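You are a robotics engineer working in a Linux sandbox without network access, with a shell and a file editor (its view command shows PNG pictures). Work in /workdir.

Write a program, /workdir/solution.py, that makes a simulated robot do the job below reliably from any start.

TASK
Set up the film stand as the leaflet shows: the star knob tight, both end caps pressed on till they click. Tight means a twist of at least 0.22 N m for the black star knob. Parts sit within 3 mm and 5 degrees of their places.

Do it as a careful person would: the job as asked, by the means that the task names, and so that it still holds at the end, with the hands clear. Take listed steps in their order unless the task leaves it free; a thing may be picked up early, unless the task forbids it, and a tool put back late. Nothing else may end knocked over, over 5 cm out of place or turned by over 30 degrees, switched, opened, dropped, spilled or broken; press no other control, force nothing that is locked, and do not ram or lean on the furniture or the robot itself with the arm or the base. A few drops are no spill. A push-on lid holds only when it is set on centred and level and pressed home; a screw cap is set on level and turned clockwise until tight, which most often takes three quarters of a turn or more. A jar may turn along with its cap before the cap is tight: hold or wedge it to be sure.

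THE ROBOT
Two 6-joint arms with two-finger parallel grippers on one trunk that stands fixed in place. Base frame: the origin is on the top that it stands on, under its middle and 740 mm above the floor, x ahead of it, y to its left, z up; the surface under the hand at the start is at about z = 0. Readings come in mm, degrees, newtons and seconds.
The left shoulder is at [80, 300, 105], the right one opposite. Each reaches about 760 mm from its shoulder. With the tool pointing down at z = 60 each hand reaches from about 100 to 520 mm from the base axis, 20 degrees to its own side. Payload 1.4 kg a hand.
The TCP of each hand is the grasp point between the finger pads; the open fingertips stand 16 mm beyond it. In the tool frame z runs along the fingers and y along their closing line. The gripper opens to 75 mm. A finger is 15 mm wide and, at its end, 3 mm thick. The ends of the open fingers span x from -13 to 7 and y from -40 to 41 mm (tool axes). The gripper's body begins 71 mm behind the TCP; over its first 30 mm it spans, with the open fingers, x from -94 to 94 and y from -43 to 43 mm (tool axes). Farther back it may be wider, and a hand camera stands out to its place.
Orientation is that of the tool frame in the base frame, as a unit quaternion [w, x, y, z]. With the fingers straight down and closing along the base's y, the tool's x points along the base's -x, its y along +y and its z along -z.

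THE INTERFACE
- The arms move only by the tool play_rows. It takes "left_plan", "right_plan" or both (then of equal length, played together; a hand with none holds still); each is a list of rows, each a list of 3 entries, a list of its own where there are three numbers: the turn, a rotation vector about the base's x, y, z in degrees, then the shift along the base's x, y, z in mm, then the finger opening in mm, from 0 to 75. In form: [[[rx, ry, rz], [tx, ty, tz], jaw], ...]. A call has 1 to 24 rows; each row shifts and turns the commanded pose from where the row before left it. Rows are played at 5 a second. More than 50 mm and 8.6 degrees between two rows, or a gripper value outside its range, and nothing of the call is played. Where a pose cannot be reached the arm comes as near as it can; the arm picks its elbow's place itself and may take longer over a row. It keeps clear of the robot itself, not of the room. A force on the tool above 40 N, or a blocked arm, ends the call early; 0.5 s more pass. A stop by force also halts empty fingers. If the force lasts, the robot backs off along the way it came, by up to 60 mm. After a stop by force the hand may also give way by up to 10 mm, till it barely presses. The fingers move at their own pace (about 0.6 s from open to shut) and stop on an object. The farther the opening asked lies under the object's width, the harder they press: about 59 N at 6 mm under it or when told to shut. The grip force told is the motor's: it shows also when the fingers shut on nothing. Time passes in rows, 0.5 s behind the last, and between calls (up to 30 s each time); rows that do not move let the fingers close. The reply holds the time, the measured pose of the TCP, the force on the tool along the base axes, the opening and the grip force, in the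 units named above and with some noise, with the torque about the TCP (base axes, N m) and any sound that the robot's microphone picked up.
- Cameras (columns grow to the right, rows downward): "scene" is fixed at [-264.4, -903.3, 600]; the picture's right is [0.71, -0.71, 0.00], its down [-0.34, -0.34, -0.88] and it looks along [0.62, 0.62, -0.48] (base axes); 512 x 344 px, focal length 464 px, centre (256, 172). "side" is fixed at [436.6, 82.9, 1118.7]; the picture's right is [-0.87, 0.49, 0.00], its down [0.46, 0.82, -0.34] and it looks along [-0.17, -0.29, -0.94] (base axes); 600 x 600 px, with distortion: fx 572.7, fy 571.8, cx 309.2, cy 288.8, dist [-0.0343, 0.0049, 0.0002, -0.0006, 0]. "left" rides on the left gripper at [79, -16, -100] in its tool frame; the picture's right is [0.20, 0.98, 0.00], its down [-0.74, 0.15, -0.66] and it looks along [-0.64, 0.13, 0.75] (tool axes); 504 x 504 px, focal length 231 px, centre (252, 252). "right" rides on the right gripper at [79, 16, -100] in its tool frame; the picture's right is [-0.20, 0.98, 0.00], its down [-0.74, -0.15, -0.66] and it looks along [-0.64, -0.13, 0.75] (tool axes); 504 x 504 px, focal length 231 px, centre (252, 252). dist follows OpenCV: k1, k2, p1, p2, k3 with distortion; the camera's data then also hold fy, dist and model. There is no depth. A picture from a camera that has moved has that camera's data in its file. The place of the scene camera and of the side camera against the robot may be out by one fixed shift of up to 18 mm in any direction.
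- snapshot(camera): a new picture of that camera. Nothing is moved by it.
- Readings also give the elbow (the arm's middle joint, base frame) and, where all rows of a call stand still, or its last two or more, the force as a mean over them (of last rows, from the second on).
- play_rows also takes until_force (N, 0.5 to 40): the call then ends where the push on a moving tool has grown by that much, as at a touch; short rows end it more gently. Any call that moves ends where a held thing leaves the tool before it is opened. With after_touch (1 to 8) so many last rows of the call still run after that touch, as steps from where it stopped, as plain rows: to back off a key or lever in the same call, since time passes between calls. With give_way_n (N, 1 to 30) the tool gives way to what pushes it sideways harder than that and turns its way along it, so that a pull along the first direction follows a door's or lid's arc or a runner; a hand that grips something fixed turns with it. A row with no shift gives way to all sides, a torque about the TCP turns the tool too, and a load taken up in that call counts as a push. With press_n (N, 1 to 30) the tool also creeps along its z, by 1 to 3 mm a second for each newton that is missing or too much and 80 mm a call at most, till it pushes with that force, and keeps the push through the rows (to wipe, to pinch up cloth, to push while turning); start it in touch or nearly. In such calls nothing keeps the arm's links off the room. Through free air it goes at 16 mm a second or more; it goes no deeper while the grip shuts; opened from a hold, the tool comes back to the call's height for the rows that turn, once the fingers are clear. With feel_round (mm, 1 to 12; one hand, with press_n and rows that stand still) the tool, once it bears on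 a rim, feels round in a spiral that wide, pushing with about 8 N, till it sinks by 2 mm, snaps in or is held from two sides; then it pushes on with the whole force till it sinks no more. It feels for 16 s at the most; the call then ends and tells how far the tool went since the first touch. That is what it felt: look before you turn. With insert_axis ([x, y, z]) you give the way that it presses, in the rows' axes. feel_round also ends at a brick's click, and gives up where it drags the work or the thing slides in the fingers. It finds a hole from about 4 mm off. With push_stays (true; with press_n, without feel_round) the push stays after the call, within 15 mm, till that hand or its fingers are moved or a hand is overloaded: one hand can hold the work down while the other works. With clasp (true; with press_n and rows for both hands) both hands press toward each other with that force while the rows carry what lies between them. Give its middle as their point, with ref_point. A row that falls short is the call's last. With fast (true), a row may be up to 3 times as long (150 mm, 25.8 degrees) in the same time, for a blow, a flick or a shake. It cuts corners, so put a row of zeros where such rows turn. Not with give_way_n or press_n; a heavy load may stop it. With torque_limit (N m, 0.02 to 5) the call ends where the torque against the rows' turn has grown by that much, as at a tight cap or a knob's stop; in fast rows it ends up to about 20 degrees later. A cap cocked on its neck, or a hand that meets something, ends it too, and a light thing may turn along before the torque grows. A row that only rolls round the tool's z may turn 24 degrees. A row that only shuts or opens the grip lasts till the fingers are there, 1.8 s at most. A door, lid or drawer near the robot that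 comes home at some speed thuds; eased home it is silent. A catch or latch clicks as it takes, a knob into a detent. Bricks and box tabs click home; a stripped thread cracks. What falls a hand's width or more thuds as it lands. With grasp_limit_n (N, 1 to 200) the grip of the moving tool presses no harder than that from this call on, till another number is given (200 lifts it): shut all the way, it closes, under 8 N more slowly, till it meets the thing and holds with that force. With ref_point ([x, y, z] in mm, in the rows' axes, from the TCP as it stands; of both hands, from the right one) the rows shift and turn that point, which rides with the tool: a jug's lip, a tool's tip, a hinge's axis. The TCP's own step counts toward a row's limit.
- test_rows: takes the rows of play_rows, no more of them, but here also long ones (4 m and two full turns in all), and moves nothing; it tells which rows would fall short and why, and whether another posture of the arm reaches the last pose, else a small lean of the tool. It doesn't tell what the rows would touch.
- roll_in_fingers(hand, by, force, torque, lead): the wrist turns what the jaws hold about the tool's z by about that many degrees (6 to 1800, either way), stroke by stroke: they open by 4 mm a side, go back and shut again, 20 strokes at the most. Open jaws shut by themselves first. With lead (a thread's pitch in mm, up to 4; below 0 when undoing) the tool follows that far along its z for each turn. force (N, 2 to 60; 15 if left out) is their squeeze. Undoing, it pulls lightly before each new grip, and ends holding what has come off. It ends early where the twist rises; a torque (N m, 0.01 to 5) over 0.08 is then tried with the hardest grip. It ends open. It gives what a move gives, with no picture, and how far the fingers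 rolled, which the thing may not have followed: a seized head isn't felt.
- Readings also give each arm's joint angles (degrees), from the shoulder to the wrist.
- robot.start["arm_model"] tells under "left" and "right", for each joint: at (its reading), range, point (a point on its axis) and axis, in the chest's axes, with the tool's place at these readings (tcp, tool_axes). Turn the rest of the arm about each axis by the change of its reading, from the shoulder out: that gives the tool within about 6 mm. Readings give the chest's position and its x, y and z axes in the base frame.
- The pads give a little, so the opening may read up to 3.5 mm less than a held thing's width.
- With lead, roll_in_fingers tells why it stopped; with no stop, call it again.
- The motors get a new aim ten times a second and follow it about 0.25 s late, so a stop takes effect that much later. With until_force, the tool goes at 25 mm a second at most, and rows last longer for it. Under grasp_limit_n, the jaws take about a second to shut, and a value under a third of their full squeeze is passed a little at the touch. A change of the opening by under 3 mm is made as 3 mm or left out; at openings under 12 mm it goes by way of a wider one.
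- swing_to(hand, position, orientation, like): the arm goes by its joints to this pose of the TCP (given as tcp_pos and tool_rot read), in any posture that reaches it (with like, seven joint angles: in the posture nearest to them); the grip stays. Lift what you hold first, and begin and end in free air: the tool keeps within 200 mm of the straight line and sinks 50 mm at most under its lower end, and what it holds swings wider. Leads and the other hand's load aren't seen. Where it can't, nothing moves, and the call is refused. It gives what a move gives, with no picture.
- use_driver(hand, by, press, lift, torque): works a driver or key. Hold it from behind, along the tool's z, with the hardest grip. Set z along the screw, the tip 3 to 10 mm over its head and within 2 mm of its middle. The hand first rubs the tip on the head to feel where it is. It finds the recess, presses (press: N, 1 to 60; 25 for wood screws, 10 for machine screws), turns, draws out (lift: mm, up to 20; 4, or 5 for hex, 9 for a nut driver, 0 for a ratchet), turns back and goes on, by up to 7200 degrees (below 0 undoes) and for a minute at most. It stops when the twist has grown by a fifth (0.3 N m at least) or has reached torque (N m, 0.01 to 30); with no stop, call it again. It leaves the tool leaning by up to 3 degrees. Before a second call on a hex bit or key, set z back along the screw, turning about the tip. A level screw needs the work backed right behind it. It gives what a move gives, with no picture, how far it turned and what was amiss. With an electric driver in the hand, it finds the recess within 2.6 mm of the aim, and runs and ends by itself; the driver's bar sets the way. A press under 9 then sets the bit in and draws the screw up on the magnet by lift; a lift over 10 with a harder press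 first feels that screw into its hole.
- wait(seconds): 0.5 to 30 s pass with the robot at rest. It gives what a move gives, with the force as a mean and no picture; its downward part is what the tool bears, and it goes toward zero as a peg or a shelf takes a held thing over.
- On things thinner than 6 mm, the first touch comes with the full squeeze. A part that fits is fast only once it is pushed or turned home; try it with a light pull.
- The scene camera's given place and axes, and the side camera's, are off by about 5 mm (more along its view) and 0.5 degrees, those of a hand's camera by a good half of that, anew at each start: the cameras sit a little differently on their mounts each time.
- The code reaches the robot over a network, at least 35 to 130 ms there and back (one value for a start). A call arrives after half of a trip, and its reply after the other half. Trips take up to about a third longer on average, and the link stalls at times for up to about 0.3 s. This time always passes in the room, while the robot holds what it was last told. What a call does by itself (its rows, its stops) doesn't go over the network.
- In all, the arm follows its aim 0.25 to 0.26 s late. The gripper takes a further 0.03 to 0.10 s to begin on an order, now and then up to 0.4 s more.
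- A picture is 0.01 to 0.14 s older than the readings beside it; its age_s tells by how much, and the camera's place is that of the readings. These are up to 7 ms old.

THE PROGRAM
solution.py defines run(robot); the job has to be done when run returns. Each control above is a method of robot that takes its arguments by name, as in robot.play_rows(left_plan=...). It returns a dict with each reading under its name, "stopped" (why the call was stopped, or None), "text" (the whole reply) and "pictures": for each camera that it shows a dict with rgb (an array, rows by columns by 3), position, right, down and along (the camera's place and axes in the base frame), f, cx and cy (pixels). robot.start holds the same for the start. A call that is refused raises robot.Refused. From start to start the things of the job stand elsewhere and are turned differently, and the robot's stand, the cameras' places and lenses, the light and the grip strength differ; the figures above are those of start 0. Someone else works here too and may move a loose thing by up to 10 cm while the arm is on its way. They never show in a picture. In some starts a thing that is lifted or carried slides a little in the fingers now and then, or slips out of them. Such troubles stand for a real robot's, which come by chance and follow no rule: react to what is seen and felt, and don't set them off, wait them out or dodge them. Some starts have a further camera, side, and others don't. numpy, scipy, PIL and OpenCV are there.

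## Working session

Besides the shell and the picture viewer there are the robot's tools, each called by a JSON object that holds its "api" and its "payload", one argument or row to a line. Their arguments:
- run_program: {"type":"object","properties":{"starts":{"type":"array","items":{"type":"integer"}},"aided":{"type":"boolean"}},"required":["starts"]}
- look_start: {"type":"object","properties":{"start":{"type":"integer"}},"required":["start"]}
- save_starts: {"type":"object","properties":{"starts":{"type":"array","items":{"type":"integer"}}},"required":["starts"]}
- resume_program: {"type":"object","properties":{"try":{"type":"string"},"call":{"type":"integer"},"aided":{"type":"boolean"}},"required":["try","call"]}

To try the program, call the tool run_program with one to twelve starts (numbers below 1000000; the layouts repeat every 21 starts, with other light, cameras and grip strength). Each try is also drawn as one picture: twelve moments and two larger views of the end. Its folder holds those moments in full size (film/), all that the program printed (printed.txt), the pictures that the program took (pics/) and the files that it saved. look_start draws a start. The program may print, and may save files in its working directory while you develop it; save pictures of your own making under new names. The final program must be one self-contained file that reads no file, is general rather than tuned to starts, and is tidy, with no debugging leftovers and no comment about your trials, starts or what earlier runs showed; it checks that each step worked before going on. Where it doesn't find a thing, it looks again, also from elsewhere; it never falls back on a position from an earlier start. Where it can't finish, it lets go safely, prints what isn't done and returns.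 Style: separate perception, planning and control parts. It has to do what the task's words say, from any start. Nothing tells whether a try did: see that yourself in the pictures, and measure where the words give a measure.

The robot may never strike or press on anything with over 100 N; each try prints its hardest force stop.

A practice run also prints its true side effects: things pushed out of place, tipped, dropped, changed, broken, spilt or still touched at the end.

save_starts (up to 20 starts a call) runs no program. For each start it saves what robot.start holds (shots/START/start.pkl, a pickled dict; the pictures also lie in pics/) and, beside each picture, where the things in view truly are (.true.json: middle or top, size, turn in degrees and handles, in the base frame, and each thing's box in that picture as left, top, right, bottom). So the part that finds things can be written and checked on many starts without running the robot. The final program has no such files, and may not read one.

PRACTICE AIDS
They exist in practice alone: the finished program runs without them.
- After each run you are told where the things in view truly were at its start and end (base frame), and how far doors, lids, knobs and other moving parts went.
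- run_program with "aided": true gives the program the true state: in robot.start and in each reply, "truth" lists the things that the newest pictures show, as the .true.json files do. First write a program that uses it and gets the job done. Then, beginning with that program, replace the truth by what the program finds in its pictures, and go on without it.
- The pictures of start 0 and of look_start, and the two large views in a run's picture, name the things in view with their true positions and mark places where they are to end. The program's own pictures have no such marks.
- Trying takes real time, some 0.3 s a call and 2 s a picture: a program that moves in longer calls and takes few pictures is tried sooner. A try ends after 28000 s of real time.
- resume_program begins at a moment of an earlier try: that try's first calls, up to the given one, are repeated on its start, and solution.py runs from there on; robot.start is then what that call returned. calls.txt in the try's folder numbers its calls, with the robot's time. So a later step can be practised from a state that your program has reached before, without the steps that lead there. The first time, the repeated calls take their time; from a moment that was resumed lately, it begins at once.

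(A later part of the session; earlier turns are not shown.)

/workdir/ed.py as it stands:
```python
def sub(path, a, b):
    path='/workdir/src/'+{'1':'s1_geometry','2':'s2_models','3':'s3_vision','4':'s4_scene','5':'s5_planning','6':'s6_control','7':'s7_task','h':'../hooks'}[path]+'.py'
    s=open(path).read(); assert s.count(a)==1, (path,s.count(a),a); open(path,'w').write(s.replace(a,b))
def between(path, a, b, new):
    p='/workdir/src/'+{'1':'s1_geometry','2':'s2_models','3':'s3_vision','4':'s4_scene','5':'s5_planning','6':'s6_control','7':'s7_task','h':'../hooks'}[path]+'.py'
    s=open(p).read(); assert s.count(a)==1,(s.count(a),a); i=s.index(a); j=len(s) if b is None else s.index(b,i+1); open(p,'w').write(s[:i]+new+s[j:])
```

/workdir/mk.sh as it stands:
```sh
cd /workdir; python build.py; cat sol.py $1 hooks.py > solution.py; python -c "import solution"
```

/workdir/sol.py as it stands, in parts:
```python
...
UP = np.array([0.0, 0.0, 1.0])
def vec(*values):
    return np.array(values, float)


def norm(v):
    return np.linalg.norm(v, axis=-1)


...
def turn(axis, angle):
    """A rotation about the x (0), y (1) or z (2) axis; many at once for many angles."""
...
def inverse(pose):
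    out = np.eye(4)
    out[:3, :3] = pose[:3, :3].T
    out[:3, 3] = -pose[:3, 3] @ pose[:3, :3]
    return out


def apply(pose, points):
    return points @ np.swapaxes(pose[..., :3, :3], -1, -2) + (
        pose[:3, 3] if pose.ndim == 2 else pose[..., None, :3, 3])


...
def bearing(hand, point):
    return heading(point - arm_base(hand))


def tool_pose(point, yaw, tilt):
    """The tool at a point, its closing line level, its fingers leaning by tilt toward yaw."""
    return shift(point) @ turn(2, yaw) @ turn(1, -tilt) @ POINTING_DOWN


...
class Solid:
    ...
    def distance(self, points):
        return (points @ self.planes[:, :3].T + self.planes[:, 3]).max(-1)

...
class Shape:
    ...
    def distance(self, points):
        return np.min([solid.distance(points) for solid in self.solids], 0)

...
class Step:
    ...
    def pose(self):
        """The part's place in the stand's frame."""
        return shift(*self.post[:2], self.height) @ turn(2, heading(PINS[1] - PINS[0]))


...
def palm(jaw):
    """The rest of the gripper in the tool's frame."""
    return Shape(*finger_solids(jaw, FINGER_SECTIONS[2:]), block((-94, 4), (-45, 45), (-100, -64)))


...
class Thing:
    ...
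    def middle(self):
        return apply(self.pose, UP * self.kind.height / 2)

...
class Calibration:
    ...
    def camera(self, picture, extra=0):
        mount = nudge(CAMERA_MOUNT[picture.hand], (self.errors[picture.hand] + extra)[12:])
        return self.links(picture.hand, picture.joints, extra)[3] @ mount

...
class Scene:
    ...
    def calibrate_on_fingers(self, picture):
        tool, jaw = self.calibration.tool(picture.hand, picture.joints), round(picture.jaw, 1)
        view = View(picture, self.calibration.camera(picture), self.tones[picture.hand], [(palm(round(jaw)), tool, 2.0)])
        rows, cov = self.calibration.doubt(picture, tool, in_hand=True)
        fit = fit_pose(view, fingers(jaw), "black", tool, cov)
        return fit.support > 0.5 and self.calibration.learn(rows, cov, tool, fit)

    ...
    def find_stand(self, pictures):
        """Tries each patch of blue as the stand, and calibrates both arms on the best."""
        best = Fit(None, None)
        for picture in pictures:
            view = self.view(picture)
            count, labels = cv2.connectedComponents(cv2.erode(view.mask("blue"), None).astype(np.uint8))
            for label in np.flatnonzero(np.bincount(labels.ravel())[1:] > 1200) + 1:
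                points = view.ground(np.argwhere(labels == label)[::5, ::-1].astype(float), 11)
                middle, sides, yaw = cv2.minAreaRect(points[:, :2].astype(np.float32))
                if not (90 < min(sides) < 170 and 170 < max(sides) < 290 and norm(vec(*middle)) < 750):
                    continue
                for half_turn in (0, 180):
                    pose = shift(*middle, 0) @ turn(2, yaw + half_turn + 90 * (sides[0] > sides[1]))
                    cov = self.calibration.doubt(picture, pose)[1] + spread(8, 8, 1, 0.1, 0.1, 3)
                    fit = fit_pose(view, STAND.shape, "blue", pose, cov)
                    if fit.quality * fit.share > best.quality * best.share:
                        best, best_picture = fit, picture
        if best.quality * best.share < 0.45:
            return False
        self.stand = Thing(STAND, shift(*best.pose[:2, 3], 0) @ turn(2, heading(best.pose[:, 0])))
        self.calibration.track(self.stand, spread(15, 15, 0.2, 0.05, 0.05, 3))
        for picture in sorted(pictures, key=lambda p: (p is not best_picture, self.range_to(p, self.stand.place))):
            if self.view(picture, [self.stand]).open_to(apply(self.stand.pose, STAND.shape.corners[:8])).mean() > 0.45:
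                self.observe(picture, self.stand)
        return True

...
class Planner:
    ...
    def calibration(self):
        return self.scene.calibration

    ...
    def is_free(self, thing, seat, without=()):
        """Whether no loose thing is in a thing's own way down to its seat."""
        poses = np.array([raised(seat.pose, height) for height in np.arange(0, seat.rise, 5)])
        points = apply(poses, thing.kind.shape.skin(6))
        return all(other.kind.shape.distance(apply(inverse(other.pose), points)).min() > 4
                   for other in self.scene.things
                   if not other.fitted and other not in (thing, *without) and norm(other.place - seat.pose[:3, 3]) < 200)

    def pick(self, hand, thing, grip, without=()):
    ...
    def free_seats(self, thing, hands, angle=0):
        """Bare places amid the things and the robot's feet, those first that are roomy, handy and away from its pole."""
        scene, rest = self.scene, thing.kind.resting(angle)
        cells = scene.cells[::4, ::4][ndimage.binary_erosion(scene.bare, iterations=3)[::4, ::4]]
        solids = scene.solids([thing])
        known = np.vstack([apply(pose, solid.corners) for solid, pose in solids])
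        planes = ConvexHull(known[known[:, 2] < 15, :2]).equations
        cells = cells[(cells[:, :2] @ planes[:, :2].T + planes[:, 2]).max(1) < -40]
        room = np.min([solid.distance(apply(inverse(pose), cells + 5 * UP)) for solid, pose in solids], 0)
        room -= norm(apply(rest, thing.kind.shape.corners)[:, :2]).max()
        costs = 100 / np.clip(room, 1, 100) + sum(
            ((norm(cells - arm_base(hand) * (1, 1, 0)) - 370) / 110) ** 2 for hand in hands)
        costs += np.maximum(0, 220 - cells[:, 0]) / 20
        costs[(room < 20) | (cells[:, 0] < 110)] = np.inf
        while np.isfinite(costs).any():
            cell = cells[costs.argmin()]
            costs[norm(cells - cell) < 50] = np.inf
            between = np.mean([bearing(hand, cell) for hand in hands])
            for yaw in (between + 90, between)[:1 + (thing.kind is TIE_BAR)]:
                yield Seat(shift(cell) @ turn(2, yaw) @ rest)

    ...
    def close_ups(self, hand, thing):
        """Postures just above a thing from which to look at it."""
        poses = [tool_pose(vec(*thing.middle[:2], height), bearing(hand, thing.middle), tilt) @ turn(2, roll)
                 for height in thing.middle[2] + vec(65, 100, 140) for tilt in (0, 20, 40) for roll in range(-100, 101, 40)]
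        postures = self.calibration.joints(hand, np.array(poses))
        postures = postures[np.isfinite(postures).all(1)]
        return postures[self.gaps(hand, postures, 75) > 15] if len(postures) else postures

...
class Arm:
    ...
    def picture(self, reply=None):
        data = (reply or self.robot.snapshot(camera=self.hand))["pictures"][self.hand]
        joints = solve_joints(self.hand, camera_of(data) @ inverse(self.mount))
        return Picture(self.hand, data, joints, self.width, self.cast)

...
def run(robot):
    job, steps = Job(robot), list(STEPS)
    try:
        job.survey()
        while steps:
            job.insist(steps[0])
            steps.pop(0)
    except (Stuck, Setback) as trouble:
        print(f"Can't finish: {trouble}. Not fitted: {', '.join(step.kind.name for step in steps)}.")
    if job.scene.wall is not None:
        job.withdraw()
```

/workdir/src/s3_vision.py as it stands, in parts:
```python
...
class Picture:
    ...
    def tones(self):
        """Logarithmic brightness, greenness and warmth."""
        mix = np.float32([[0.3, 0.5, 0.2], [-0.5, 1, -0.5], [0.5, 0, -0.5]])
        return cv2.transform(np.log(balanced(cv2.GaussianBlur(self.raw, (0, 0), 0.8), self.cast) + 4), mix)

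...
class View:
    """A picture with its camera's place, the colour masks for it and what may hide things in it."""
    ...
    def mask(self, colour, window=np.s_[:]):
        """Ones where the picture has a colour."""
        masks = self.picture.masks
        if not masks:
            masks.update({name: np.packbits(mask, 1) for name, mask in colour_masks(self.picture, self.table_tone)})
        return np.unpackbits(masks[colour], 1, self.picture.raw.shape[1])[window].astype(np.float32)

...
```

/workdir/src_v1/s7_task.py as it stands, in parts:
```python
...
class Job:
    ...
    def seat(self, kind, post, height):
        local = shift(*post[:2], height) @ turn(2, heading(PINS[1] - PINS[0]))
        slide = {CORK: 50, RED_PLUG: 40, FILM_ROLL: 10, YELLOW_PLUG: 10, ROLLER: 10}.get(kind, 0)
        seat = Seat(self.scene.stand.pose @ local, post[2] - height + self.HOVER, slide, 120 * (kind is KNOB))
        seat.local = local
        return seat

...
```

```bash
cd /workdir; cat > /tmp/e.py <<'EOF'
from ed import *
sub('4','''        view = View(picture, self.calibration.camera(picture), self.tones[picture.hand], [(palm(round(jaw)), tool, 2.0)])
''','''        screens = [(palm(round(jaw)), tool, 2.0)]
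        view = View(picture, self.calibration.camera(picture), self.tones[picture.hand], screens)
''')
sub('4','''            count, labels = cv2.connectedComponents(cv2.erode(view.mask("blue"), None).astype(np.uint8))
''','''            labels = cv2.connectedComponents(cv2.erode(view.mask("blue"), None).astype(np.uint8))[1]
''')
sub('5','''        return all(other.kind.shape.distance(apply(inverse(other.pose), points)).min() > 4
                   for other in self.scene.things
                   if not other.fitted and other not in (thing, *without) and norm(other.place - seat.pose[:3, 3]) < 200)
''','''        near = [t for t in self.scene.things
                if not t.fitted and t not in (thing, *without) and norm(t.place - seat.pose[:3, 3]) < 200]
        return all(other.kind.shape.distance(apply(inverse(other.pose), points)).min() > 4 for other in near)
''')
sub('5','"""Bare places amid the things and the robot\'s feet, those first that are roomy, handy and away from its pole."""','"""Bare places amid the things and the robot\'s feet; first those that are roomy, handy and off its pole."""')
sub('5','''        poses = [tool_pose(vec(*thing.middle[:2], height), bearing(hand, thing.middle), tilt) @ turn(2, roll)
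                 for height in thing.middle[2] + vec(65, 100, 140) for tilt in (0, 20, 40) for roll in range(-100, 101, 40)]
''','''        poses = [tool_pose(thing.middle + height * UP, bearing(hand, thing.middle), tilt) @ turn(2, roll)
                 for height in (65, 100, 140) for tilt in (0, 20, 40) for roll in range(-100, 101, 40)]
''')
sub('7','except (Stuck, Setback) as trouble:','except (Stuck, Setback, robot.Refused) as trouble:')
EOF
python /tmp/e.py; bash mk.sh; awk 'length>120{print FILENAME":"FNR": "length": "$0}' src/*.py; cp -r src src_v5; cat pv.py | head -40; ls runs | tail -3; df -h . | tail -1
```

```text
# python pv.py RUN size n[tagletter][w] ...   (w = whole picture)
from off import *
KN={k.name:k for k in LOOSE_KINDS+(STAND,)}
def dpic(d): return Picture(d['hand'],dict(rgb=cv2.imdecode(d['jpg'],1),f=d['f'],cx=d['c'][0]+.5,cy=d['c'][1]+.5),d['joints'],d['jaw'])
def dview(d):
    p=dpic(d); tool=d['camera']@inverse(CAMERA_MOUNT[d['hand']])
    return View(p,d['camera'],vec(.155,.02),[(fingers(round(d['jaw'])),tool,1.5),(palm(round(d['jaw'])),tool,2)])
if __name__=='__main__':
    ims=[]; size=int(sys.argv[2]); last=None
    for a in sys.argv[3:]:
        run=sys.argv[1]
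        if ':' in a: run,a=a.split(':')
        if run!=last: P=pics(run); last=run
        w=a.endswith('w'); a=a.rstrip('w')
        ds=[d for d in P if a in (f"{d['n']}",f"{d['n']}{d['tag'][0]}")]
        for d in ds[-1:]:
            im=draw(dview(d),[(KN[d['kind']].shape,d['pose'])],size=size,whole=w,pad=25); cv2.putText(im,f"{d['n']}",(2,12),0,.45,(0,0,255),1); ims.append(im)
    cv2.imwrite('view/a.png',mont(ims,max(1,1500//size)))
056_start319
056_start320
056_start321
/dev/vda        252G  8.7G   73G  11% /
```

{"api": "run_program", "payload": {
  "starts": [400,401,402,403,404,405,406,407,408,409,410,411]
}}

```text
start 400: the program ran to its end; ended at 727 s after 406 calls; force stops 0; side effects: none; picture: runs/057_start400/film.png
truly, at the start (base frame, mm): cork brake disc middle [293.0, 310.0, 5.0], turned 6.0 degrees; red core plug middle [486.0, 294.0, 15.0], turned -19.0 degrees; black film roll middle [547.0, 211.0, 30.0], turned -84.0 degrees; yellow core plug middle [452.0, 451.0, 15.0], turned -29.0 degrees; steel pressure ring middle [622.0, 317.0, 5.0], turned 42.0 degrees; white guide roller middle [210.0, 186.0, 38.0], turned 149.0 degrees; white guide roller middle [71.0, -120.0, 38.0], turned -44.0 degrees; tie bar middle [265.0, 181.0, 5.0], turned 21.0 degrees; black star knob middle [156.0, -18.0, 12.0], turned 85.0 degrees; green end cap middle [190.0, 134.0, 8.0], turned 80.0 degrees; green end cap middle [75.0, 42.0, 8.0], turned -118.0 degrees; roller holder middle [237.0, -74.0, 20.0], turned -135.0 degrees; leaflet middle [501.0, -92.0, 133.0], turned -131.0 degrees
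truly, at the end (base frame, mm): cork brake disc middle [404.0, 162.0, 17.0], turned -14.0 degrees; red core plug middle [402.0, 163.0, 37.0], turned -64.0 degrees; black film roll middle [401.0, 163.0, 62.0], turned -92.0 degrees; yellow core plug middle [402.0, 163.0, 87.0], turned -67.0 degrees; steel pressure ring middle [402.0, 162.0, 107.0], turned 22.0 degrees; white guide roller middle [328.0, 117.0, 50.0], turned 138.0 degrees; white guide roller middle [325.0, 57.0, 50.0], turned 14.0 degrees; tie bar middle [326.0, 87.0, 92.0], turned -93.0 degrees; black star knob middle [403.0, 163.0, 124.0], turned -169.0 degrees; green end cap middle [329.0, 117.0, 106.0], turned 84.0 degrees; green end cap middle [325.0, 57.0, 106.0], turned -59.0 degrees; roller holder middle [237.0, -74.0, 20.0], turned -135.0 degrees; leaflet middle [501.0, -92.0, 133.0], turned -131.0 degrees
Setback: the tie bar slipped out of the fingers.

start 401: the program ran to its end; ended at 846 s after 451 calls; force stops 0; side effects: none; picture: runs/057_start401/film.png
truly, at the start (base frame, mm): cork brake disc middle [432.0, 309.0, 5.0], turned -12.0 degrees; red core plug middle [381.0, 420.0, 15.0], turned 63.0 degrees; black film roll middle [669.0, 431.0, 30.0], turned -75.0 degrees; yellow core plug middle [286.0, 287.0, 15.0], turned -15.0 degrees; steel pressure ring middle [481.0, 558.0, 5.0], turned -4.0 degrees; white guide roller middle [123.0, -3.0, 38.0], turned -147.0 degrees; white guide roller middle [384.0, 134.0, 50.0], turned 15.0 degrees; tie bar middle [139.0, 118.0, 5.0], turned 74.0 degrees; black star knob middle [52.0, -89.0, 12.0], turned 53.0 degrees; green end cap middle [356.0, -150.0, 8.0], turned -95.0 degrees; green end cap middle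 [289.0, -156.0, 8.0], turned -44.0 degrees; roller holder middle [237.0, -74.0, 20.0], turned -135.0 degrees; leaflet middle [560.0, 0.0, 133.0], turned -130.0 degrees
truly, at the end (base frame, mm): cork brake disc middle [404.0, 163.0, 17.0], turned -34.0 degrees; red core plug middle [402.0, 163.0, 37.0], turned 9.0 degrees; black film roll middle [402.0, 163.0, 62.0], turned -90.0 degrees; yellow core plug middle [403.0, 163.0, 87.0], turned -32.0 degrees; steel pressure ring middle [403.0, 163.0, 107.0], turned -54.0 degrees; white guide roller middle [326.0, 56.0, 50.0], turned -104.0 degrees; white guide roller middle [329.0, 117.0, 50.0], turned 83.0 degrees; tie bar middle [327.0, 86.0, 92.0], turned 87.0 degrees; black star knob middle [403.0, 163.0, 124.0], turned 74.0 degrees; green end cap middle [325.0, 57.0, 106.0], turned 161.0 degrees; green end cap middle [329.0, 117.0, 106.0], turned -19.0 degrees; roller holder middle [237.0, -74.0, 20.0], turned -135.0 degrees
Setback: the black film roll can't be taken as planned.
Setback: the fingers did not get the black film roll.
Setback: the black film roll can't be taken as planned.

start 402: the program ran to its end; ended at 818 s after 414 calls; force stops 0; side effects: none; picture: runs/057_start402/film.png
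truly, at the start (base frame, mm): cork brake disc middle [46.0, -122.0, 5.0], turned 5.0 degrees; red core plug middle [238.0, 57.0, 15.0], turned -141.0 degrees; black film roll middle [171.0, 213.0, 30.0], turned 15.0 degrees; yellow core plug middle [201.0, -162.0, 15.0], turned 139.0 degrees; steel pressure ring middle [166.0, 80.0, 5.0], turned -56.0 degrees; white guide roller middle [658.0, -413.0, 38.0], turned -166.0 degrees; white guide roller middle [467.0, -259.0, 38.0], turned 89.0 degrees; tie bar middle [456.0, -406.0, 5.0], turned 84.0 degrees; black star knob middle [644.0, -317.0, 12.0], turned -143.0 degrees; green end cap middle [334.0, -319.0, 8.0], turned -165.0 degrees; green end cap middle [292.0, -298.0, 8.0], turned 89.0 degrees; roller holder middle [537.0, -261.0, 20.0], turned -38.0 degrees; leaflet middle [580.0, -3.0, 133.0], turned -37.0 degrees
truly, at the end (base frame, mm): cork brake disc middle [333.0, -91.0, 17.0], turned 27.0 degrees; red core plug middle [331.0, -92.0, 37.0], turned 173.0 degrees; black film roll middle [332.0, -92.0, 62.0], turned -86.0 degrees; yellow core plug middle [332.0, -92.0, 87.0], turned 167.0 degrees; steel pressure ring middle [332.0, -91.0, 107.0], turned -90.0 degrees; white guide roller middle [438.0, -170.0, 50.0], turned -123.0 degrees; white guide roller middle [378.0, -166.0, 50.0], turned 79.0 degrees; tie bar middle [408.0, -168.0, 92.0], turned 177.0 degrees; black star knob middle [332.0, -92.0, 124.0], turned -142.0 degrees; green end cap middle [438.0, -170.0, 106.0], turned -150.0 degrees; green end cap middle [378.0, -166.0, 106.0], turned 116.0 degrees
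Setback: the red core plug is not where it was.
Setback: the black star knob can't be taken as planned.
Setback: the fingers did not get the white guide roller.

start 403: the program ran to its end; ended at 696 s after 377 calls; force stops 0; side effects: none; picture: runs/057_start403/film.png
truly, at the start (base frame, mm): cork brake disc middle [286.0, 267.0, 5.0], turned -158.0 degrees; red core plug middle [525.0, 181.0, 15.0], turned 150.0 degrees; black film roll middle [440.0, 275.0, 30.0], turned 46.0 degrees; yellow core plug middle [548.0, 334.0, 15.0], turned 8.0 degrees; steel pressure ring middle [413.0, 19.0, 5.0], turned 157.0 degrees; white guide roller middle [387.0, -10.0, 38.0], turned 91.0 degrees; white guide roller middle [234.0, -18.0, 38.0], turned 117.0 degrees; tie bar middle [218.0, 181.0, 5.0], turned -92.0 degrees; black star knob middle [118.0, -61.0, 12.0], turned -176.0 degrees; green end cap middle [153.0, 130.0, 8.0], turned 105.0 degrees; green end cap middle [272.0, -163.0, 8.0], turned -83.0 degrees; roller holder middle [202.0, -110.0, 20.0], turned -135.0 degrees; leaflet middle [556.0, -75.0, 133.0], turned -143.0 degrees
truly, at the end (base frame, mm): cork brake disc middle [368.0, 128.0, 17.0], turned 163.0 degrees; red core plug middle [367.0, 128.0, 37.0], turned 130.0 degrees; black film roll middle [367.0, 128.0, 62.0], turned 16.0 degrees; yellow core plug middle [367.0, 127.0, 87.0], turned -30.0 degrees; steel pressure ring middle [367.0, 127.0, 107.0], turned -123.0 degrees; white guide roller middle [290.0, 22.0, 50.0], turned 105.0 degrees; white guide roller middle [294.0, 81.0, 50.0], turned 115.0 degrees; tie bar middle [292.0, 51.0, 92.0], turned -94.0 degrees; black star knob middle [368.0, 127.0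, 124.0], turned -89.0 degrees; green end cap middle [293.0, 81.0, 106.0], turned 103.0 degrees; green end cap middle [290.0, 21.0, 106.0], turned -89.0 degrees; roller holder middle [202.0, -110.0, 20.0], turned -135.0 degrees; leaflet middle [556.0, -75.0, 133.0], turned -143.0 degrees

start 404: the program ran to its end; ended at 409 s after 170 calls; force stops 0; side effects: none; picture: runs/057_start404/film.png
truly, at the start (base frame, mm): cork brake disc middle [468.0, 545.0, 5.0], turned 72.0 degrees; red core plug middle [351.0, 404.0, 15.0], turned -163.0 degrees; black film roll middle [628.0, 198.0, 30.0], turned 57.0 degrees; yellow core plug middle [545.0, 239.0, 15.0], turned -125.0 degrees; steel pressure ring middle [530.0, 378.0, 5.0], turned -134.0 degrees; white guide roller middle [390.0, 258.0, 50.0], turned 56.0 degrees; white guide roller middle [124.0, -74.0, 38.0], turned 151.0 degrees; tie bar middle [241.0, 322.0, 5.0], turned 52.0 degrees; black star knob middle [157.0, 73.0, 12.0], turned -25.0 degrees; green end cap middle [322.0, 312.0, 8.0], turned -131.0 degrees; green end cap middle [220.0, 90.0, 8.0], turned 166.0 degrees; leaflet middle [435.0, -23.0, 133.0], turned -133.0 degrees; roller holder middle [237.0, -4.0, 20.0], turned -135.0 degrees
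truly, at the end (base frame, mm): cork brake disc middle [404.0, 233.0, 17.0], turned 24.0 degrees; red core plug middle [403.0, 234.0, 37.0], turned 174.0 degrees; black film roll middle [695.0, 246.0, 30.0], turned 51.0 degrees; yellow core plug middle [545.0, 239.0, 15.0], turned -125.0 degrees; steel pressure ring middle [530.0, 378.0, 5.0], turned -134.0 degrees; white guide roller middle [448.0, 380.0, 38.0], turned 135.0 degrees; white guide roller middle [124.0, -74.0, 38.0], turned 151.0 degrees; tie bar middle [241.0, 322.0, 5.0], turned 52.0 degrees; black star knob middle [157.0, 73.0, 12.0], turned -25.0 degrees; green end cap middle [322.0, 312.0, 8.0], turned -131.0 degrees; green end cap middle [220.0, 90.0, 8.0], turned 166.0 degrees; leaflet middle [435.0, -23.0, 133.0], turned -133.0 degrees; roller holder middle [237.0, -4.0, 20.0], turned -135.0 degrees
Setback: the black film roll is not where it was.
Setback: the black film roll can't be taken as planned.
Setback: the fingers did not get the black film roll.
Can't finish: the black film roll was not found. Not fitted: black film roll, yellow core plug, steel pressure ring, black star knob, white guide roller, white guide roller, tie bar, green end cap, green end cap.

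start 405: the program ran to its end; ended at 663 s after 366 calls; force stops 0; side effects: none; picture: runs/057_start405/film.png
truly, at the start (base frame, mm): cork brake disc middle [486.0, -20.0, 5.0], turned -46.0 degrees; red core plug middle [301.0, 41.0, 15.0], turned -20.0 degrees; black film roll middle [461.0, -267.0, 30.0], turned -61.0 degrees; yellow core plug middle [249.0, -268.0, 15.0], turned -162.0 degrees; steel pressure ring middle [325.0, 150.0, 5.0], turned 171.0 degrees; white guide roller middle [429.0, -571.0, 38.0], turned -52.0 degrees; white guide roller middle [233.0, -487.0, 38.0], turned 95.0 degrees; tie bar middle [283.0, -412.0, 5.0], turned 108.0 degrees; black star knob middle [310.0, -661.0, 12.0], turned 87.0 degrees; green end cap middle [182.0, -303.0, 8.0], turned 134.0 degrees; green end cap middle [148.0, -496.0, 8.0], turned 47.0 degrees; roller holder middle [420.0, -485.0, 20.0], turned -90.0 degrees; leaflet middle [633.0, -295.0, 133.0], turned -87.0 degrees
truly, at the end (base frame, mm): cork brake disc middle [370.0, -200.0, 17.0], turned -52.0 degrees; red core plug middle [370.0, -199.0, 37.0], turned -48.0 degrees; black film roll middle [370.0, -200.0, 62.0], turned 21.0 degrees; yellow core plug middle [370.0, -201.0, 87.0], turned 141.0 degrees; steel pressure ring middle [370.0, -199.0, 107.0], turned 137.0 degrees; white guide roller middle [389.0, -330.0, 50.0], turned -18.0 degrees; white guide roller middle [350.0, -285.0, 50.0], turned 155.0 degrees; tie bar middle [370.0, -308.0, 92.0], turned 132.0 degrees; black star knob middle [370.0, -200.0, 124.0], turned 164.0 degrees; green end cap middle [390.0, -330.0, 106.0], turned 177.0 degrees; green end cap middle [350.0, -285.0, 106.0],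 turned 125.0 degrees; roller holder middle [420.0, -485.0, 20.0], turned -90.0 degrees; leaflet middle [633.0, -295.0, 133.0], turned -87.0 degrees

start 406: the program ran to its end; ended at 793 s after 425 calls; force stops 0; side effects: none; picture: runs/057_start406/film.png
truly, at the start (base frame, mm): cork brake disc middle [154.0, 244.0, 5.0], turned 149.0 degrees; red core plug middle [567.0, 380.0, 15.0], turned 168.0 degrees; black film roll middle [236.0, 386.0, 30.0], turned 152.0 degrees; yellow core plug middle [348.0, 461.0, 15.0], turned -113.0 degrees; steel pressure ring middle [515.0, 200.0, 5.0], turned -170.0 degrees; white guide roller middle [139.0, -53.0, 38.0], turned -176.0 degrees; white guide roller middle [134.0, 37.0, 38.0], turned 150.0 degrees; tie bar middle [159.0, 125.0, 5.0], turned 128.0 degrees; black star knob middle [206.0, -175.0, 12.0], turned 138.0 degrees; green end cap middle [305.0, 323.0, 8.0], turned 86.0 degrees; green end cap middle [263.0, 241.0, 8.0], turned 103.0 degrees; leaflet middle [503.0, -37.0, 133.0], turned -130.0 degrees; roller holder middle [237.0, -4.0, 20.0], turned -135.0 degrees
truly, at the end (base frame, mm): cork brake disc middle [403.0, 232.0, 17.0], turned -138.0 degrees; red core plug middle [402.0, 233.0, 37.0], turned 156.0 degrees; black film roll middle [402.0, 233.0, 62.0], turned 106.0 degrees; yellow core plug middle [403.0, 233.0, 87.0], turned -145.0 degrees; steel pressure ring middle [402.0, 234.0, 107.0], turned 137.0 degrees; white guide roller middle [326.0, 127.0, 50.0], turned -134.0 degrees; white guide roller middle [328.0, 188.0, 50.0], turned -169.0 degrees; tie bar middle [327.0, 157.0, 92.0], turned 87.0 degrees; black star knob middle [403.0, 233.0,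 124.0], turned 39.0 degrees; green end cap middle [329.0, 187.0, 106.0], turned 61.0 degrees; green end cap middle [325.0, 127.0, 106.0], turned 25.0 degrees; roller holder middle [237.0, -4.0, 20.0], turned -135.0 degrees; leaflet middle [503.0, -37.0, 133.0], turned -130.0 degrees

start 407: the program ran to its end; ended at 815 s after 408 calls; force stops 0; side effects: none; picture: runs/057_start407/film.png
truly, at the start (base frame, mm): cork brake disc middle [497.0, 212.0, 5.0], turned -64.0 degrees; red core plug middle [551.0, 451.0, 15.0], turned -34.0 degrees; black film roll middle [269.0, 306.0, 30.0], turned 176.0 degrees; yellow core plug middle [469.0, 383.0, 15.0], turned -2.0 degrees; steel pressure ring middle [711.0, 321.0, 5.0], turned -166.0 degrees; white guide roller middle [264.0, -35.0, 38.0], turned -113.0 degrees; white guide roller middle [157.0, 218.0, 38.0], turned -58.0 degrees; tie bar middle [68.0, 141.0, 5.0], turned 152.0 degrees; black star knob middle [-2.0, -165.0, 12.0], turned 23.0 degrees; green end cap middle [222.0, 202.0, 8.0], turned -63.0 degrees; green end cap middle [120.0, 25.0, 8.0], turned -82.0 degrees; roller holder middle [166.0, -74.0, 20.0], turned -135.0 degrees; leaflet middle [488.0, -42.0, 133.0], turned -142.0 degrees
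truly, at the end (base frame, mm): cork brake disc middle [332.0, 162.0, 17.0], turned -87.0 degrees; red core plug middle [332.0, 163.0, 37.0], turned -85.0 degrees; black film roll middle [332.0, 163.0, 62.0], turned 125.0 degrees; yellow core plug middle [332.0, 163.0, 87.0], turned -48.0 degrees; steel pressure ring middle [332.0, 163.0, 107.0], turned 72.0 degrees; white guide roller middle [258.0, 117.0, 50.0], turned -86.0 degrees; white guide roller middle [254.0, 57.0, 50.0], turned -112.0 degrees; tie bar middle [257.0, 87.0, 92.0], turned 87.0 degrees; black star knob middle [332.0, 163.0, 124.0], turned 120.0 degrees; green end cap middle [255.0, 57.0, 106.0], turned -141.0 degrees; green end cap middle [258.0, 117.0, 106.0], turned -54.0 degrees; roller holder middle [166.0, -74.0, 20.0], turned -135.0 degrees; leaflet middle [488.0, -42.0, 133.0], turned -142.0 degrees
Setback: the steel pressure ring can't be taken as planned.

start 408: the program ran to its end; ended at 771 s after 420 calls; force stops 0; side effects: none; picture: runs/057_start408/film.png
truly, at the start (base frame, mm): cork brake disc middle [307.0, 352.0, 5.0], turned -75.0 degrees; red core plug middle [533.0, 378.0, 15.0], turned 163.0 degrees; black film roll middle [189.0, 223.0, 30.0], turned -35.0 degrees; yellow core plug middle [653.0, 429.0, 15.0], turned 151.0 degrees; steel pressure ring middle [388.0, 308.0, 5.0], turned 59.0 degrees; white guide roller middle [221.0, 81.0, 38.0], turned -36.0 degrees; white guide roller middle [61.0, 171.0, 48.0], turned 85.0 degrees; tie bar middle [30.0, 143.0, 5.0], turned -135.0 degrees; black star knob middle [84.0, -78.0, 12.0], turned 113.0 degrees; green end cap middle [178.0, 34.0, 8.0], turned -158.0 degrees; green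 end cap middle [238.0, -130.0, 8.0], turned 179.0 degrees; roller holder middle [202.0, -39.0, 20.0], turned -135.0 degrees; leaflet middle [527.0, -28.0, 133.0], turned -134.0 degrees
truly, at the end (base frame, mm): cork brake disc middle [368.0, 198.0, 17.0], turned -111.0 degrees; red core plug middle [367.0, 198.0, 37.0], turned 135.0 degrees; black film roll middle [367.0, 199.0, 62.0], turned -64.0 degrees; yellow core plug middle [368.0, 199.0, 87.0], turned 177.0 degrees; steel pressure ring middle [368.0, 199.0, 107.0], turned 8.0 degrees; white guide roller middle [294.0, 152.0, 50.0], turned -1.0 degrees; white guide roller middle [290.0, 92.0, 50.0], turned 110.0 degrees; tie bar middle [291.0, 121.0, 92.0], turned -94.0 degrees; black star knob middle [368.0, 198.0, 124.0], turned 135.0 degrees; green end cap middle [293.0, 152.0, 106.0], turned -140.0 degrees; green end cap middle [290.0, 92.0, 106.0], turned -169.0 degrees; roller holder middle [202.0, -39.0, 20.0], turned -135.0 degrees; leaflet middle [527.0, -28.0, 133.0], turned -134.0 degrees
Setback: the cork brake disc is not where it was.

start 409: the program ran to its end; ended at 810 s after 411 calls; force stops 0; side effects: none; picture: runs/057_start409/film.png
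truly, at the start (base frame, mm): cork brake disc middle [234.0, -355.0, 5.0], turned -84.0 degrees; red core plug middle [106.0, 68.0, 15.0], turned -79.0 degrees; black film roll middle [279.0, -7.0, 30.0], turned 137.0 degrees; yellow core plug middle [82.0, -82.0, 15.0], turned 162.0 degrees; steel pressure ring middle [371.0, 68.0, 5.0], turned 123.0 degrees; white guide roller middle [257.0, -227.0, 11.0], turned -45.0 degrees; white guide roller middle [639.0, -408.0, 38.0], turned 73.0 degrees; tie bar middle [460.0, -433.0, 5.0], turned -159.0 degrees; black star knob middle [531.0, -468.0, 12.0], turned -38.0 degrees; green end cap middle [386.0, -406.0, 8.0], turned -13.0 degrees; green end cap middle [527.0, -376.0, 8.0], turned 124.0 degrees; roller holder middle [569.0, -329.0, 20.0], turned -45.0 degrees; leaflet middle [616.0, -106.0, 133.0], turned -41.0 degrees
truly, at the end (base frame, mm): cork brake disc middle [332.0, -163.0, 17.0], turned -9.0 degrees; red core plug middle [333.0, -163.0, 37.0], turned -136.0 degrees; black film roll middle [332.0, -163.0, 62.0], turned 110.0 degrees; yellow core plug middle [332.0, -163.0, 87.0], turned 180.0 degrees; steel pressure ring middle [332.0, -162.0, 107.0], turned 101.0 degrees; white guide roller middle [438.0, -240.0, 50.0], turned -117.0 degrees; white guide roller middle [378.0, -237.0, 50.0], turned 104.0 degrees; tie bar middle [408.0, -238.0, 92.0], turned 177.0 degrees; black star knob middle [332.0, -163.0, 124.0], turned 60.0 degrees; green end cap middle [378.0, -237.0, 106.0], turned 17.0 degrees; green end cap middle [438.0, -240.0, 106.0], turned 100.0 degrees; roller holder middle [569.0, -329.0, 20.0], turned -45.0 degrees

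start 410: the program ran to its end; ended at 665 s after 373 calls; force stops 0; side effects: none; picture: runs/057_start410/film.png
truly, at the start (base frame, mm): cork brake disc middle [318.0, 544.0, 5.0], turned 53.0 degrees; red core plug middle [196.0, 286.0, 15.0], turned -39.0 degrees; black film roll middle [488.0, 206.0, 30.0], turned 71.0 degrees; yellow core plug middle [505.0, 428.0, 15.0], turned -92.0 degrees; steel pressure ring middle [478.0, 355.0, 5.0], turned -102.0 degrees; white guide roller middle [368.0, 84.0, 38.0], turned -19.0 degrees; white guide roller middle [204.0, 89.0, 38.0], turned -64.0 degrees; tie bar middle [189.0, 110.0, 5.0], turned 21.0 degrees; black star knob middle [454.0, -112.0, 12.0], turned -44.0 degrees; green end cap middle [297.0, 292.0, 8.0], turned -57.0 degrees; green end cap middle [337.0, -107.0, 8.0], turned 31.0 degrees; leaflet middle [658.0, 209.0, 133.0], turned -91.0 degrees; roller holder middle [420.0, 15.0, 20.0], turned -90.0 degrees
truly, at the end (base frame, mm): cork brake disc middle [370.0, 301.0, 17.0], turned 7.0 degrees; red core plug middle [370.0, 299.0, 37.0], turned -83.0 degrees; black film roll middle [370.0, 300.0, 62.0], turned 81.0 degrees; yellow core plug middle [370.0, 300.0, 87.0], turned -111.0 degrees; steel pressure ring middle [370.0, 299.0, 107.0], turned -81.0 degrees; white guide roller middle [350.0, 215.0, 50.0], turned -33.0 degrees; white guide roller middle [390.0, 170.0, 50.0], turned -28.0 degrees; tie bar middle [371.0, 192.0, 92.0], turned -49.0 degrees; black star knob middle [370.0, 300.0, 124.0], turned -51.0 degrees; green end cap middle [390.0, 170.0, 106.0], turned -74.0 degrees; green end cap middle [350.0, 215.0, 106.0], turned 67.0 degrees; roller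 holder middle [420.0, 15.0, 20.0], turned -90.0 degrees

start 411: the program ran to its end; ended at 747 s after 402 calls; force stops 0; side effects: none; picture: runs/057_start411/film.png
truly, at the start (base frame, mm): cork brake disc middle [496.0, 259.0, 5.0], turned 18.0 degrees; red core plug middle [304.0, 263.0, 15.0], turned 29.0 degrees; black film roll middle [516.0, 453.0, 30.0], turned 21.0 degrees; yellow core plug middle [520.0, 126.0, 15.0], turned 78.0 degrees; steel pressure ring middle [365.0, 400.0, 5.0], turned -62.0 degrees; white guide roller middle [237.0, -84.0, 50.0], turned 148.0 degrees; white guide roller middle [387.0, 39.0, 38.0], turned 32.0 degrees; tie bar middle [181.0, 239.0, 5.0], turned -159.0 degrees; black star knob middle [347.0, -225.0, 12.0], turned -49.0 degrees; green end cap middle [217.0, 51.0, 8.0], turned 42.0 degrees; green end cap middle [137.0, 33.0, 8.0], turned -146.0 degrees; roller holder middle [216.0, -72.0, 20.0], turned -136.0 degrees; leaflet middle [585.0, -51.0, 133.0], turned -134.0 degrees
truly, at the end (base frame, mm): cork brake disc middle [403.0, 163.0, 17.0], turned 5.0 degrees; red core plug middle [402.0, 163.0, 37.0], turned 20.0 degrees; black film roll middle [403.0, 163.0, 62.0], turned -16.0 degrees; yellow core plug middle [403.0, 163.0, 87.0], turned 50.0 degrees; steel pressure ring middle [402.0, 163.0, 107.0], turned -99.0 degrees; white guide roller middle [326.0, 57.0, 50.0], turned 155.0 degrees; white guide roller middle [329.0, 116.0, 50.0], turned 40.0 degrees; tie bar middle [327.0, 86.0, 92.0], turned 87.0 degrees; black star knob middle [403.0, 163.0, 124.0], turned -59.0 degrees; green end cap middle [329.0, 117.0, 106.0], turned 66.0 degrees; green end cap middle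 [325.0, 57.0, 106.0], turned -120.0 degrees; roller holder middle [216.0, -72.0, 20.0], turned -136.0 degrees
```

```bash
cd /workdir; awk '/fitted red/{f=1} f' runs/057_start404/log.txt | cut -c1-230 | head -90
```

```text
[108 180s] STATE fitted red core plug
[108 180s] PLAN black film roll [629.28 201.58   0.  ] left tilt 32 cost 11.6 lift 105/105 back 43 skew 0 from 0deg/tool 32
[110 196s] obs black film roll None [629.3 201.6   0. ]
[110 196s] LOSE black film roll [629.28 201.58   0.  ]
[110 196s] SETBACK the black film roll is not where it was
[111 199s]    l 11 [ 0.1  0.  39.9] {'until_force': 15} [588.3, 223.7, 121.1] F [1.0, 0.2, 0.3] M [0.03, -0.05, 0.0] w 70.7 []
[111 199s] STATE recovered
[113 204s] look left [ -0.  19.  61.  69.   0. 108.]
[113 204s] parts 12 [] | black film roll [697. 250.  30.] a0 q0.74 
[113 204s] STATE inspect
[113 204s] STATE inspected
[113 204s] PLAN black film roll [697.41 249.97   0.  ] left tilt 49 cost 17.0 lift 30/30 back 0 skew 0 from 0deg/tool 49 PARK [490. 320.   0.] at 0deg
[115 226s] obs black film roll s0.71 sh1.00 [700.5 245.5   3.2] [700.1 245.6   2.2]
[115 226s] SETBACK the black film roll can't be taken as planned
[116 228s]    l 4 [0. 0. 8.] {'until_force': 15} [690.6, 252.0, 92.3] F [1.4, 0.1, -1.0] M [-0.02, -0.01, -0.02] w 70.7 []
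[116 228s] STATE recovered
[116 228s] PLAN black film roll [700.11 245.58   2.15] left tilt 53 cost 24.4 lift 30/30 back 38 skew 0 from 0deg/tool 53 PARK [490. 320.   0.] at 0deg
[118 247s] obs black film roll s0.61 sh1.00 [698.5 244.4   2.5] [698.5 244.4   2.4]
[120 249s] obs black film roll s0.69 sh1.00 [698.8 244.3   3.2] [698.6 244.4   2.6]
[121 251s]    l 6 [ 12.8  -8.4 -18.6] {'until_force': 12} [698.3, 247.6, 42.1] F [1.9, 0.1, 1.6] M [-0.02, 0.06, -0.01] w 70.7 []
[123 254s] LOSE black film roll [698.61 244.41   2.62]
[123 254s] SETBACK the fingers did not get the black film roll
[124 257s]    l 9 [ 0.  -0.1 30. ] {'until_force': 15} [668.7, 270.2, 120.6] F [3.2, 0.7, 1.0] M [0.01, 0.03, 0.03] w 70.7 []
[124 257s] STATE recovered
[126 261s] look left [ 0. 20. 60. 69. -0. 59.]
[126 261s] parts 12 [] | black film roll [699. 248.  30.] a0 q0.63 
[126 261s] STATE inspect
[126 261s] LOSE black film roll [698.84 248.03   0.  ]
[126 261s] parts 11 ['black film roll'] | again
[126 261s] STATE inspected
[128 267s] look left [  0.  19.  61.  70.   0. 108.]
[128 267s] parts 12 [] | black film roll [697. 248.  30.] a0 q0.62 
[128 267s] STATE inspect
[128 267s] LOSE black film roll [697.49 248.01   0.  ]
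[128 267s] parts 11 ['black film roll'] | again
[128 267s] STATE inspected
[131 276s] look left [   0.   20.   60.   70.   -0. -108.]
[131 276s] parts 12 [] | black film roll [698. 248.  30.] a0 q0.56 
[131 276s] STATE inspect
[131 276s] LOSE black film roll [697.73 247.79   0.  ]
[131 276s] parts 11 ['black film roll'] | again
[131 276s] STATE inspected
[133 280s] look left [  0.  20.  60.  70.  -0. -60.]
[133 280s] parts 11 ['black film roll']
[136 288s] look right [  53.   -1.   82.   75.    0. -107.]
[136 288s] parts 11 ['black film roll']
[139 300s] look left [ -19.   18.   62.   70.    0. -107.]
[139 300s] parts 11 ['black film roll']
[142 315s] look right [54. 21. 59. 71. -0. 60.]
[142 315s] parts 11 ['black film roll']
[145 327s] look left [-18.  -0.  80.  76.  -0.  60.]
[145 327s] parts 11 ['black film roll']
[148 336s] look right [55.  0. 80. 75. -1. 59.]
[148 336s] parts 11 ['black film roll']
[151 346s] look left [-18.  20.  61.  70.   0. -59.]
[151 346s] parts 11 ['black film roll']
[154 355s] look right [ 37. -25.  88.  86.  -1. 107.]
[154 355s] parts 11 ['black film roll']
[157 371s] look left [-18.  -0.  80.  75.  -0. 108.]
[157 371s] parts 11 ['black film roll']
[160 378s] look right [ 54.   0.  79.  76.  -0. -60.]
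[160 378s] parts 11 ['black film roll']
[163 388s] look left [-18.  -1.  81.  75.  -0. -59.]
[163 388s] parts 11 ['black film roll']
[166 395s] look right [ 55. -25.  88.  87.  -0.  59.]
[166 395s] parts 11 ['black film roll']
[168 404s] look right [ 36. -25.  88.  86.   0. -59.]
[168 404s] parts 11 ['black film roll']
[168 404s] STATE recovered
[170 409s] real 924 cpu 185 MB 179
```

```bash
cd /workdir; awk '/fitted red/{f=1} /fitted black film/{f=0} f' runs/057_start401/log.txt | cut -c1-200 | head -60; echo; grep -B8 -A3 SETBACK runs/057_start402/log.txt | cut -c1-200
```

```text
[109 190s] STATE fitted red core plug
[109 190s] PLAN black film roll [675.22 432.11   0.  ] left tilt 40 cost 12.5 lift 30/30 back 0 skew 0 from 0deg/tool 40 PARK [430. 380.   0.] at 0deg
[111 202s] obs black film roll s0.63 sh1.00 [676.5 432.8   1.7] [676.4 432.8   1.3]
[111 202s] SETBACK the black film roll can't be taken as planned
[112 204s]    l 4 [ 0.1 -0.   6. ] {'until_force': 15} [665.4, 433.4, 104.0] F [-5.6, -1.4, -1.4] M [0.0, -0.03, 0.0] w 70.7 []
[112 204s] STATE recovered
[112 204s] PLAN black film roll [676.41 432.81   1.34] left tilt 40 cost 17.0 lift 30/30 back 41 skew 0 from 0deg/tool 40 PARK [430. 380.   0.] at 0deg
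[114 215s] obs black film roll s0.62 sh1.00 [674.7 434.    2.2] [674.6 433.9   1.8]
[116 217s] obs black film roll s0.56 sh1.00 [673.6 434.2   2.3] [673.9 433.9   2. ]
[117 219s]    l 6 [ 11.    9.3 -19.4] {'until_force': 12} [668.6, 433.5, 54.4] F [-6.6, -1.6, -1.9] M [0.01, -0.02, 0.04] w 70.7 []
[119 222s] LOSE black film roll [673.85 433.89   1.98]
[119 222s] SETBACK the fingers did not get the black film roll
[120 225s]    l 8 [ 0.2 -0.2 40.1] {'until_force': 15} [636.8, 408.3, 144.1] F [-6.4, -0.3, -0.8] M [0.02, -0.05, -0.03] w 70.7 []
[120 225s] STATE recovered
[122 229s] look left [ 18.  20.  61.  69.  -1. 108.]
[122 229s] parts 12 [] | black film roll [672. 432.  30.] a0 q0.82 
[122 229s] STATE inspect
[124 235s] look left [17. 53. 35. 48. -4. 56.]
[126 240s] look left [  8.  53.  37.  47.   2. -59.]
[126 240s] parts 12 [] | black film roll [675. 431.  30.] a0 q0.73  | again
[126 240s] STATE inspected
[126 240s] PLAN black film roll [674.52 431.04   0.  ] left tilt 40 cost 20.3 lift 30/30 back 0 skew 0 from 0deg/tool 40 PARK [430. 380.   0.] at 0deg
[128 253s] obs black film roll s0.71 sh1.00 [676.  434.1   2.9] [675.9 434.1   2.3]
[128 253s] SETBACK the black film roll can't be taken as planned
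[129 255s]    l 2 [ 0. -0.  2.] {'until_force': 15} [666.8, 433.6, 105.2] F [4.6, 0.1, 1.3] M [0.01, -0.03, -0.03] w 70.7 []
[129 255s] STATE recovered
[129 255s] PLAN black film roll [675.85 434.05   2.35] left tilt 40 cost 16.7 lift 30/30 back 42 skew 0 from 0deg/tool 40 PARK [430. 380.   0.] at 0deg
[131 266s] obs black film roll s0.68 sh1.00 [674.5 432.7   1.8] [674.5 432.7   1.8]
[133 267s] obs black film roll s0.64 sh1.00 [674.4 430.7   1.1] [674.4 431.7   1.6]
[134 270s]    l 7 [ 14.4  -3.  -22.4] {'until_force': 12} [667.4, 439.1, 51.7] F [-6.5, -1.6, -0.6] M [0.01, -0.03, -0.01] w 70.7 []
[135 271s] grip 54.5
[137 272s] load black film roll s0.73 sh0.79 shift [-1.2  0.2 -0.2 -0.   0.7 -0. ] at [-37.29 409.15  46.5 ]
[137 272s] STATE taken black film roll
[139 277s] load black film roll s0.69 sh0.80 shift [-1.2  0.2 -0.3  0.   0.6 -0. ] at [-137.75  222.76   33.33]
[141 280s]    l 4 [-0.7  0.6 -8.8] {'until_force': 8} [420.2, 381.6, 49.3] F [-0.5, 0.4, 2.0] M [0.0, 0.01, -0.03] w 54.5 []
[143 283s] PLAN black film roll [428.7  380.19   0.  ] left tilt 16 cost 3.0 lift 105/105 back 0 skew 0 from 0deg/tool 16
[145 286s] obs black film roll s0.78 sh1.00 [423.2 387.   -0.9] [423.3 387.   -0.8]
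[147 288s] obs black film roll s0.60 sh1.00 [423.5 388.   -0.8] [423.4 387.6  -0.8]
[148 290s]    l 5 [  1.6   0.4 -18.2] {'until_force': 12} [421.4, 391.0, 43.9] F [-0.2, -0.8, 1.6] M [0.02, 0.04, 0.03] w 73.4 []
[149 291s] grip 53.8
[151 293s] load black film roll s0.71 sh0.90 shift [-1.2  0.3  0.5 -0.2 -0.1  0.1] at [-145.07  228.17   45.85]
[151 293s] STATE taken black film roll
[153 297s] load black film roll s0.79 sh0.90 shift [-1.1  0.2  0.3 -0.2 -0.   0.1] at [-48.25 119.88 132.34]
[155 299s] load black film roll s0.74 sh0.86 shift [-1.1  0.1  0.4 -0.1 -0.1  0. ] at [ -1.77  55.36 138.61]
[155 299s] obs film stand s0.85 sh0.57 [366.9 124.   -0.3] [366.3 123.4  -0.1]
[155 299s] load black film roll s0.74 sh0.86 shift [-0.  0. -0.  0. -0. -0.] at [ -1.75  55.22 138.64]
[157 301s] load black film roll s0.78 sh0.85 shift [-0.1  0.   0.1 -0.  -0.1 -0. ] at [ -2.29  55.73 131.62]
[157 301s] obs film stand s0.84 sh0.58 [367.1 124.4  -0.2] [366.3 123.6  -0.1]
[157 301s] load black film roll s0.77 sh0.85 shift [ 0.  0. -0.  0.  0. -0.] at [ -2.26  55.56 131.6 ]
[160 306s]    l 7 [ -0.9  -0.3 -10.8] {'until_force': 8} [402.3, 158.3, 160.4] F [2.7, -1.3, 0.7] M [0.01, 0.03, -0.05] w 53.8 []
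[160 306s] sunk 9.3 [ 0.51 -1.03]
[160 306s] sunk 9.3 [ 0.51 -1.03]
[161 310s]    l 18 [ -0.9   0.9 -84.7] {'until_force': 8} [401.3, 159.3, 77.2] F [1.2, -0.7, 0.2] M [-0.02, 0.03, 0.01] w 53.8 []
[161 310s] sunk 92.6 [-0.12  0.07]
[164 314s] seat 0 black film roll s0.97 sh0.92 n186 [-0.5  1.  -0.8]
[164 314s] seat 94.0 black film roll s0.12 sh1.00 n179 [-0.4  1.6 89.9]

[70 129s]    r 14 [ -0.4   1.1 -62. ] {'until_force': 8} [334.6, -83.0, 77.5] F [0.3, -0.2, 1.4] M [-0.07, 0.03, 0.0] w 57.0 []
[70 129s] sunk 69.9 [0.   0.18]
[73 132s] seat 0 cork brake disc s0.98 sh0.84 n120 [0.1 0.2 0.6]
[73 132s] seat 114.0 cork brake disc s0.09 sh1.00 n197 [ -0.3  -1.5 120.5]
[73 132s] STATE fitted cork brake disc
[73 132s] PLAN red core plug [238.13  55.23   0.  ] right tilt 8 cost 6.8 lift 80/115 back 0 skew 0 from 0deg/tool 8
[75 138s] obs red core plug None [238.1  55.2  -0. ]
[75 138s] LOSE red core plug [238.13  55.23  -0.  ]
[75 138s] SETBACK the red core plug is not where it was
[76 141s]    r 4 [ 0.4 -0.8 40. ] {'until_force': 15} [235.6, 71.8, 115.9] F [-1.9, -3.1, -2.0] M [0.03, 0.04, -0.01] w 71.1 []
[76 141s] STATE recovered
[78 145s] look right [ 72.  -1.  81.  74.  -0. 108.]
--
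[166 294s] sunk 8.0 [-0.21  0.16]
[167 295s]    r 5 [  0.2   0.1 -16. ] {'until_force': 8} [333.4, -82.4, 123.6] F [2.9, 1.9, 4.8] M [-0.07, 0.14, 0.01] w 30.3 []
[167 295s] sunk 23.4 [-0.86  0.67]
[170 298s] seat 0 steel pressure ring s0.96 sh0.86 n113 [-1.1  0.8  0.6]
[170 298s] seat 24.0 steel pressure ring s0.37 sh0.92 n126 [-1.8  0.5 11.1]
[170 298s] STATE fitted steel pressure ring
[170 298s] PLAN black star knob [ 646.94 -318.48    0.  ] right tilt 32 cost 7.0 lift 25/25 back 0 skew 0 from 0deg/tool 32
[172 303s] obs black star knob s0.73 sh1.00 [ 649.8 -321.5    1.8] [ 649.7 -321.5    1.4]
[172 303s] SETBACK the black star knob can't be taken as planned
[173 306s]    r 6 [-0.1 -0.  12. ] {'until_force': 15} [640.5, -312.9, 93.3] F [-5.8, 0.0, -2.0] M [0.01, -0.08, 0.01] w 59.1 []
[173 306s] STATE recovered
[173 306s] PLAN black star knob [ 649.66 -321.49    1.43] right tilt 32 cost 11.9 lift 25/25 back 35 skew 0 from 0deg/tool 32
--
[295 607s] seat 0 white guide roller s0.96 sh0.84 n80 [-0.6 -0.8  0.4]
[295 607s] seat 96.0 white guide roller s0.24 sh1.00 n147 [-1.4 -1.8 94. ]
[295 607s] STATE fitted white guide roller
[295 607s] PLAN white guide roller [ 660.88 -413.82    0.  ] right tilt 40 cost 11.5 lift 30/30 back 0 skew 0 from 0deg/tool 40 PARK [230.   0.   0.] at 0deg
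[297 622s] obs white guide roller s0.88 sh1.00 [ 661.1 -414.8    1.4] [ 661.  -414.7    1. ]
[299 624s] obs white guide roller s0.72 sh1.00 [ 660.6 -416.7    2.4] [ 660.7 -415.7    1.5]
[300 626s]    r 4 [  3.2  -0.7 -11.1] {'until_force': 12} [653.2, -412.1, 73.6] F [0.1, -0.1, -0.2] M [-0.01, 0.01, -0.02] w 38.7 []
[302 628s] LOSE white guide roller [ 660.67 -415.68    1.52]
[302 628s] SETBACK the fingers did not get the white guide roller
[303 630s]    r 7 [-0.1  0.  18. ] {'until_force': 15} [652.6, -414.5, 141.0] F [-4.8, 1.7, -1.2] M [-0.02, -0.02, 0.01] w 38.7 []
[303 630s] STATE recovered
[305 635s] look right [ -18.   19.   61.   69.   -0. -108.]
```

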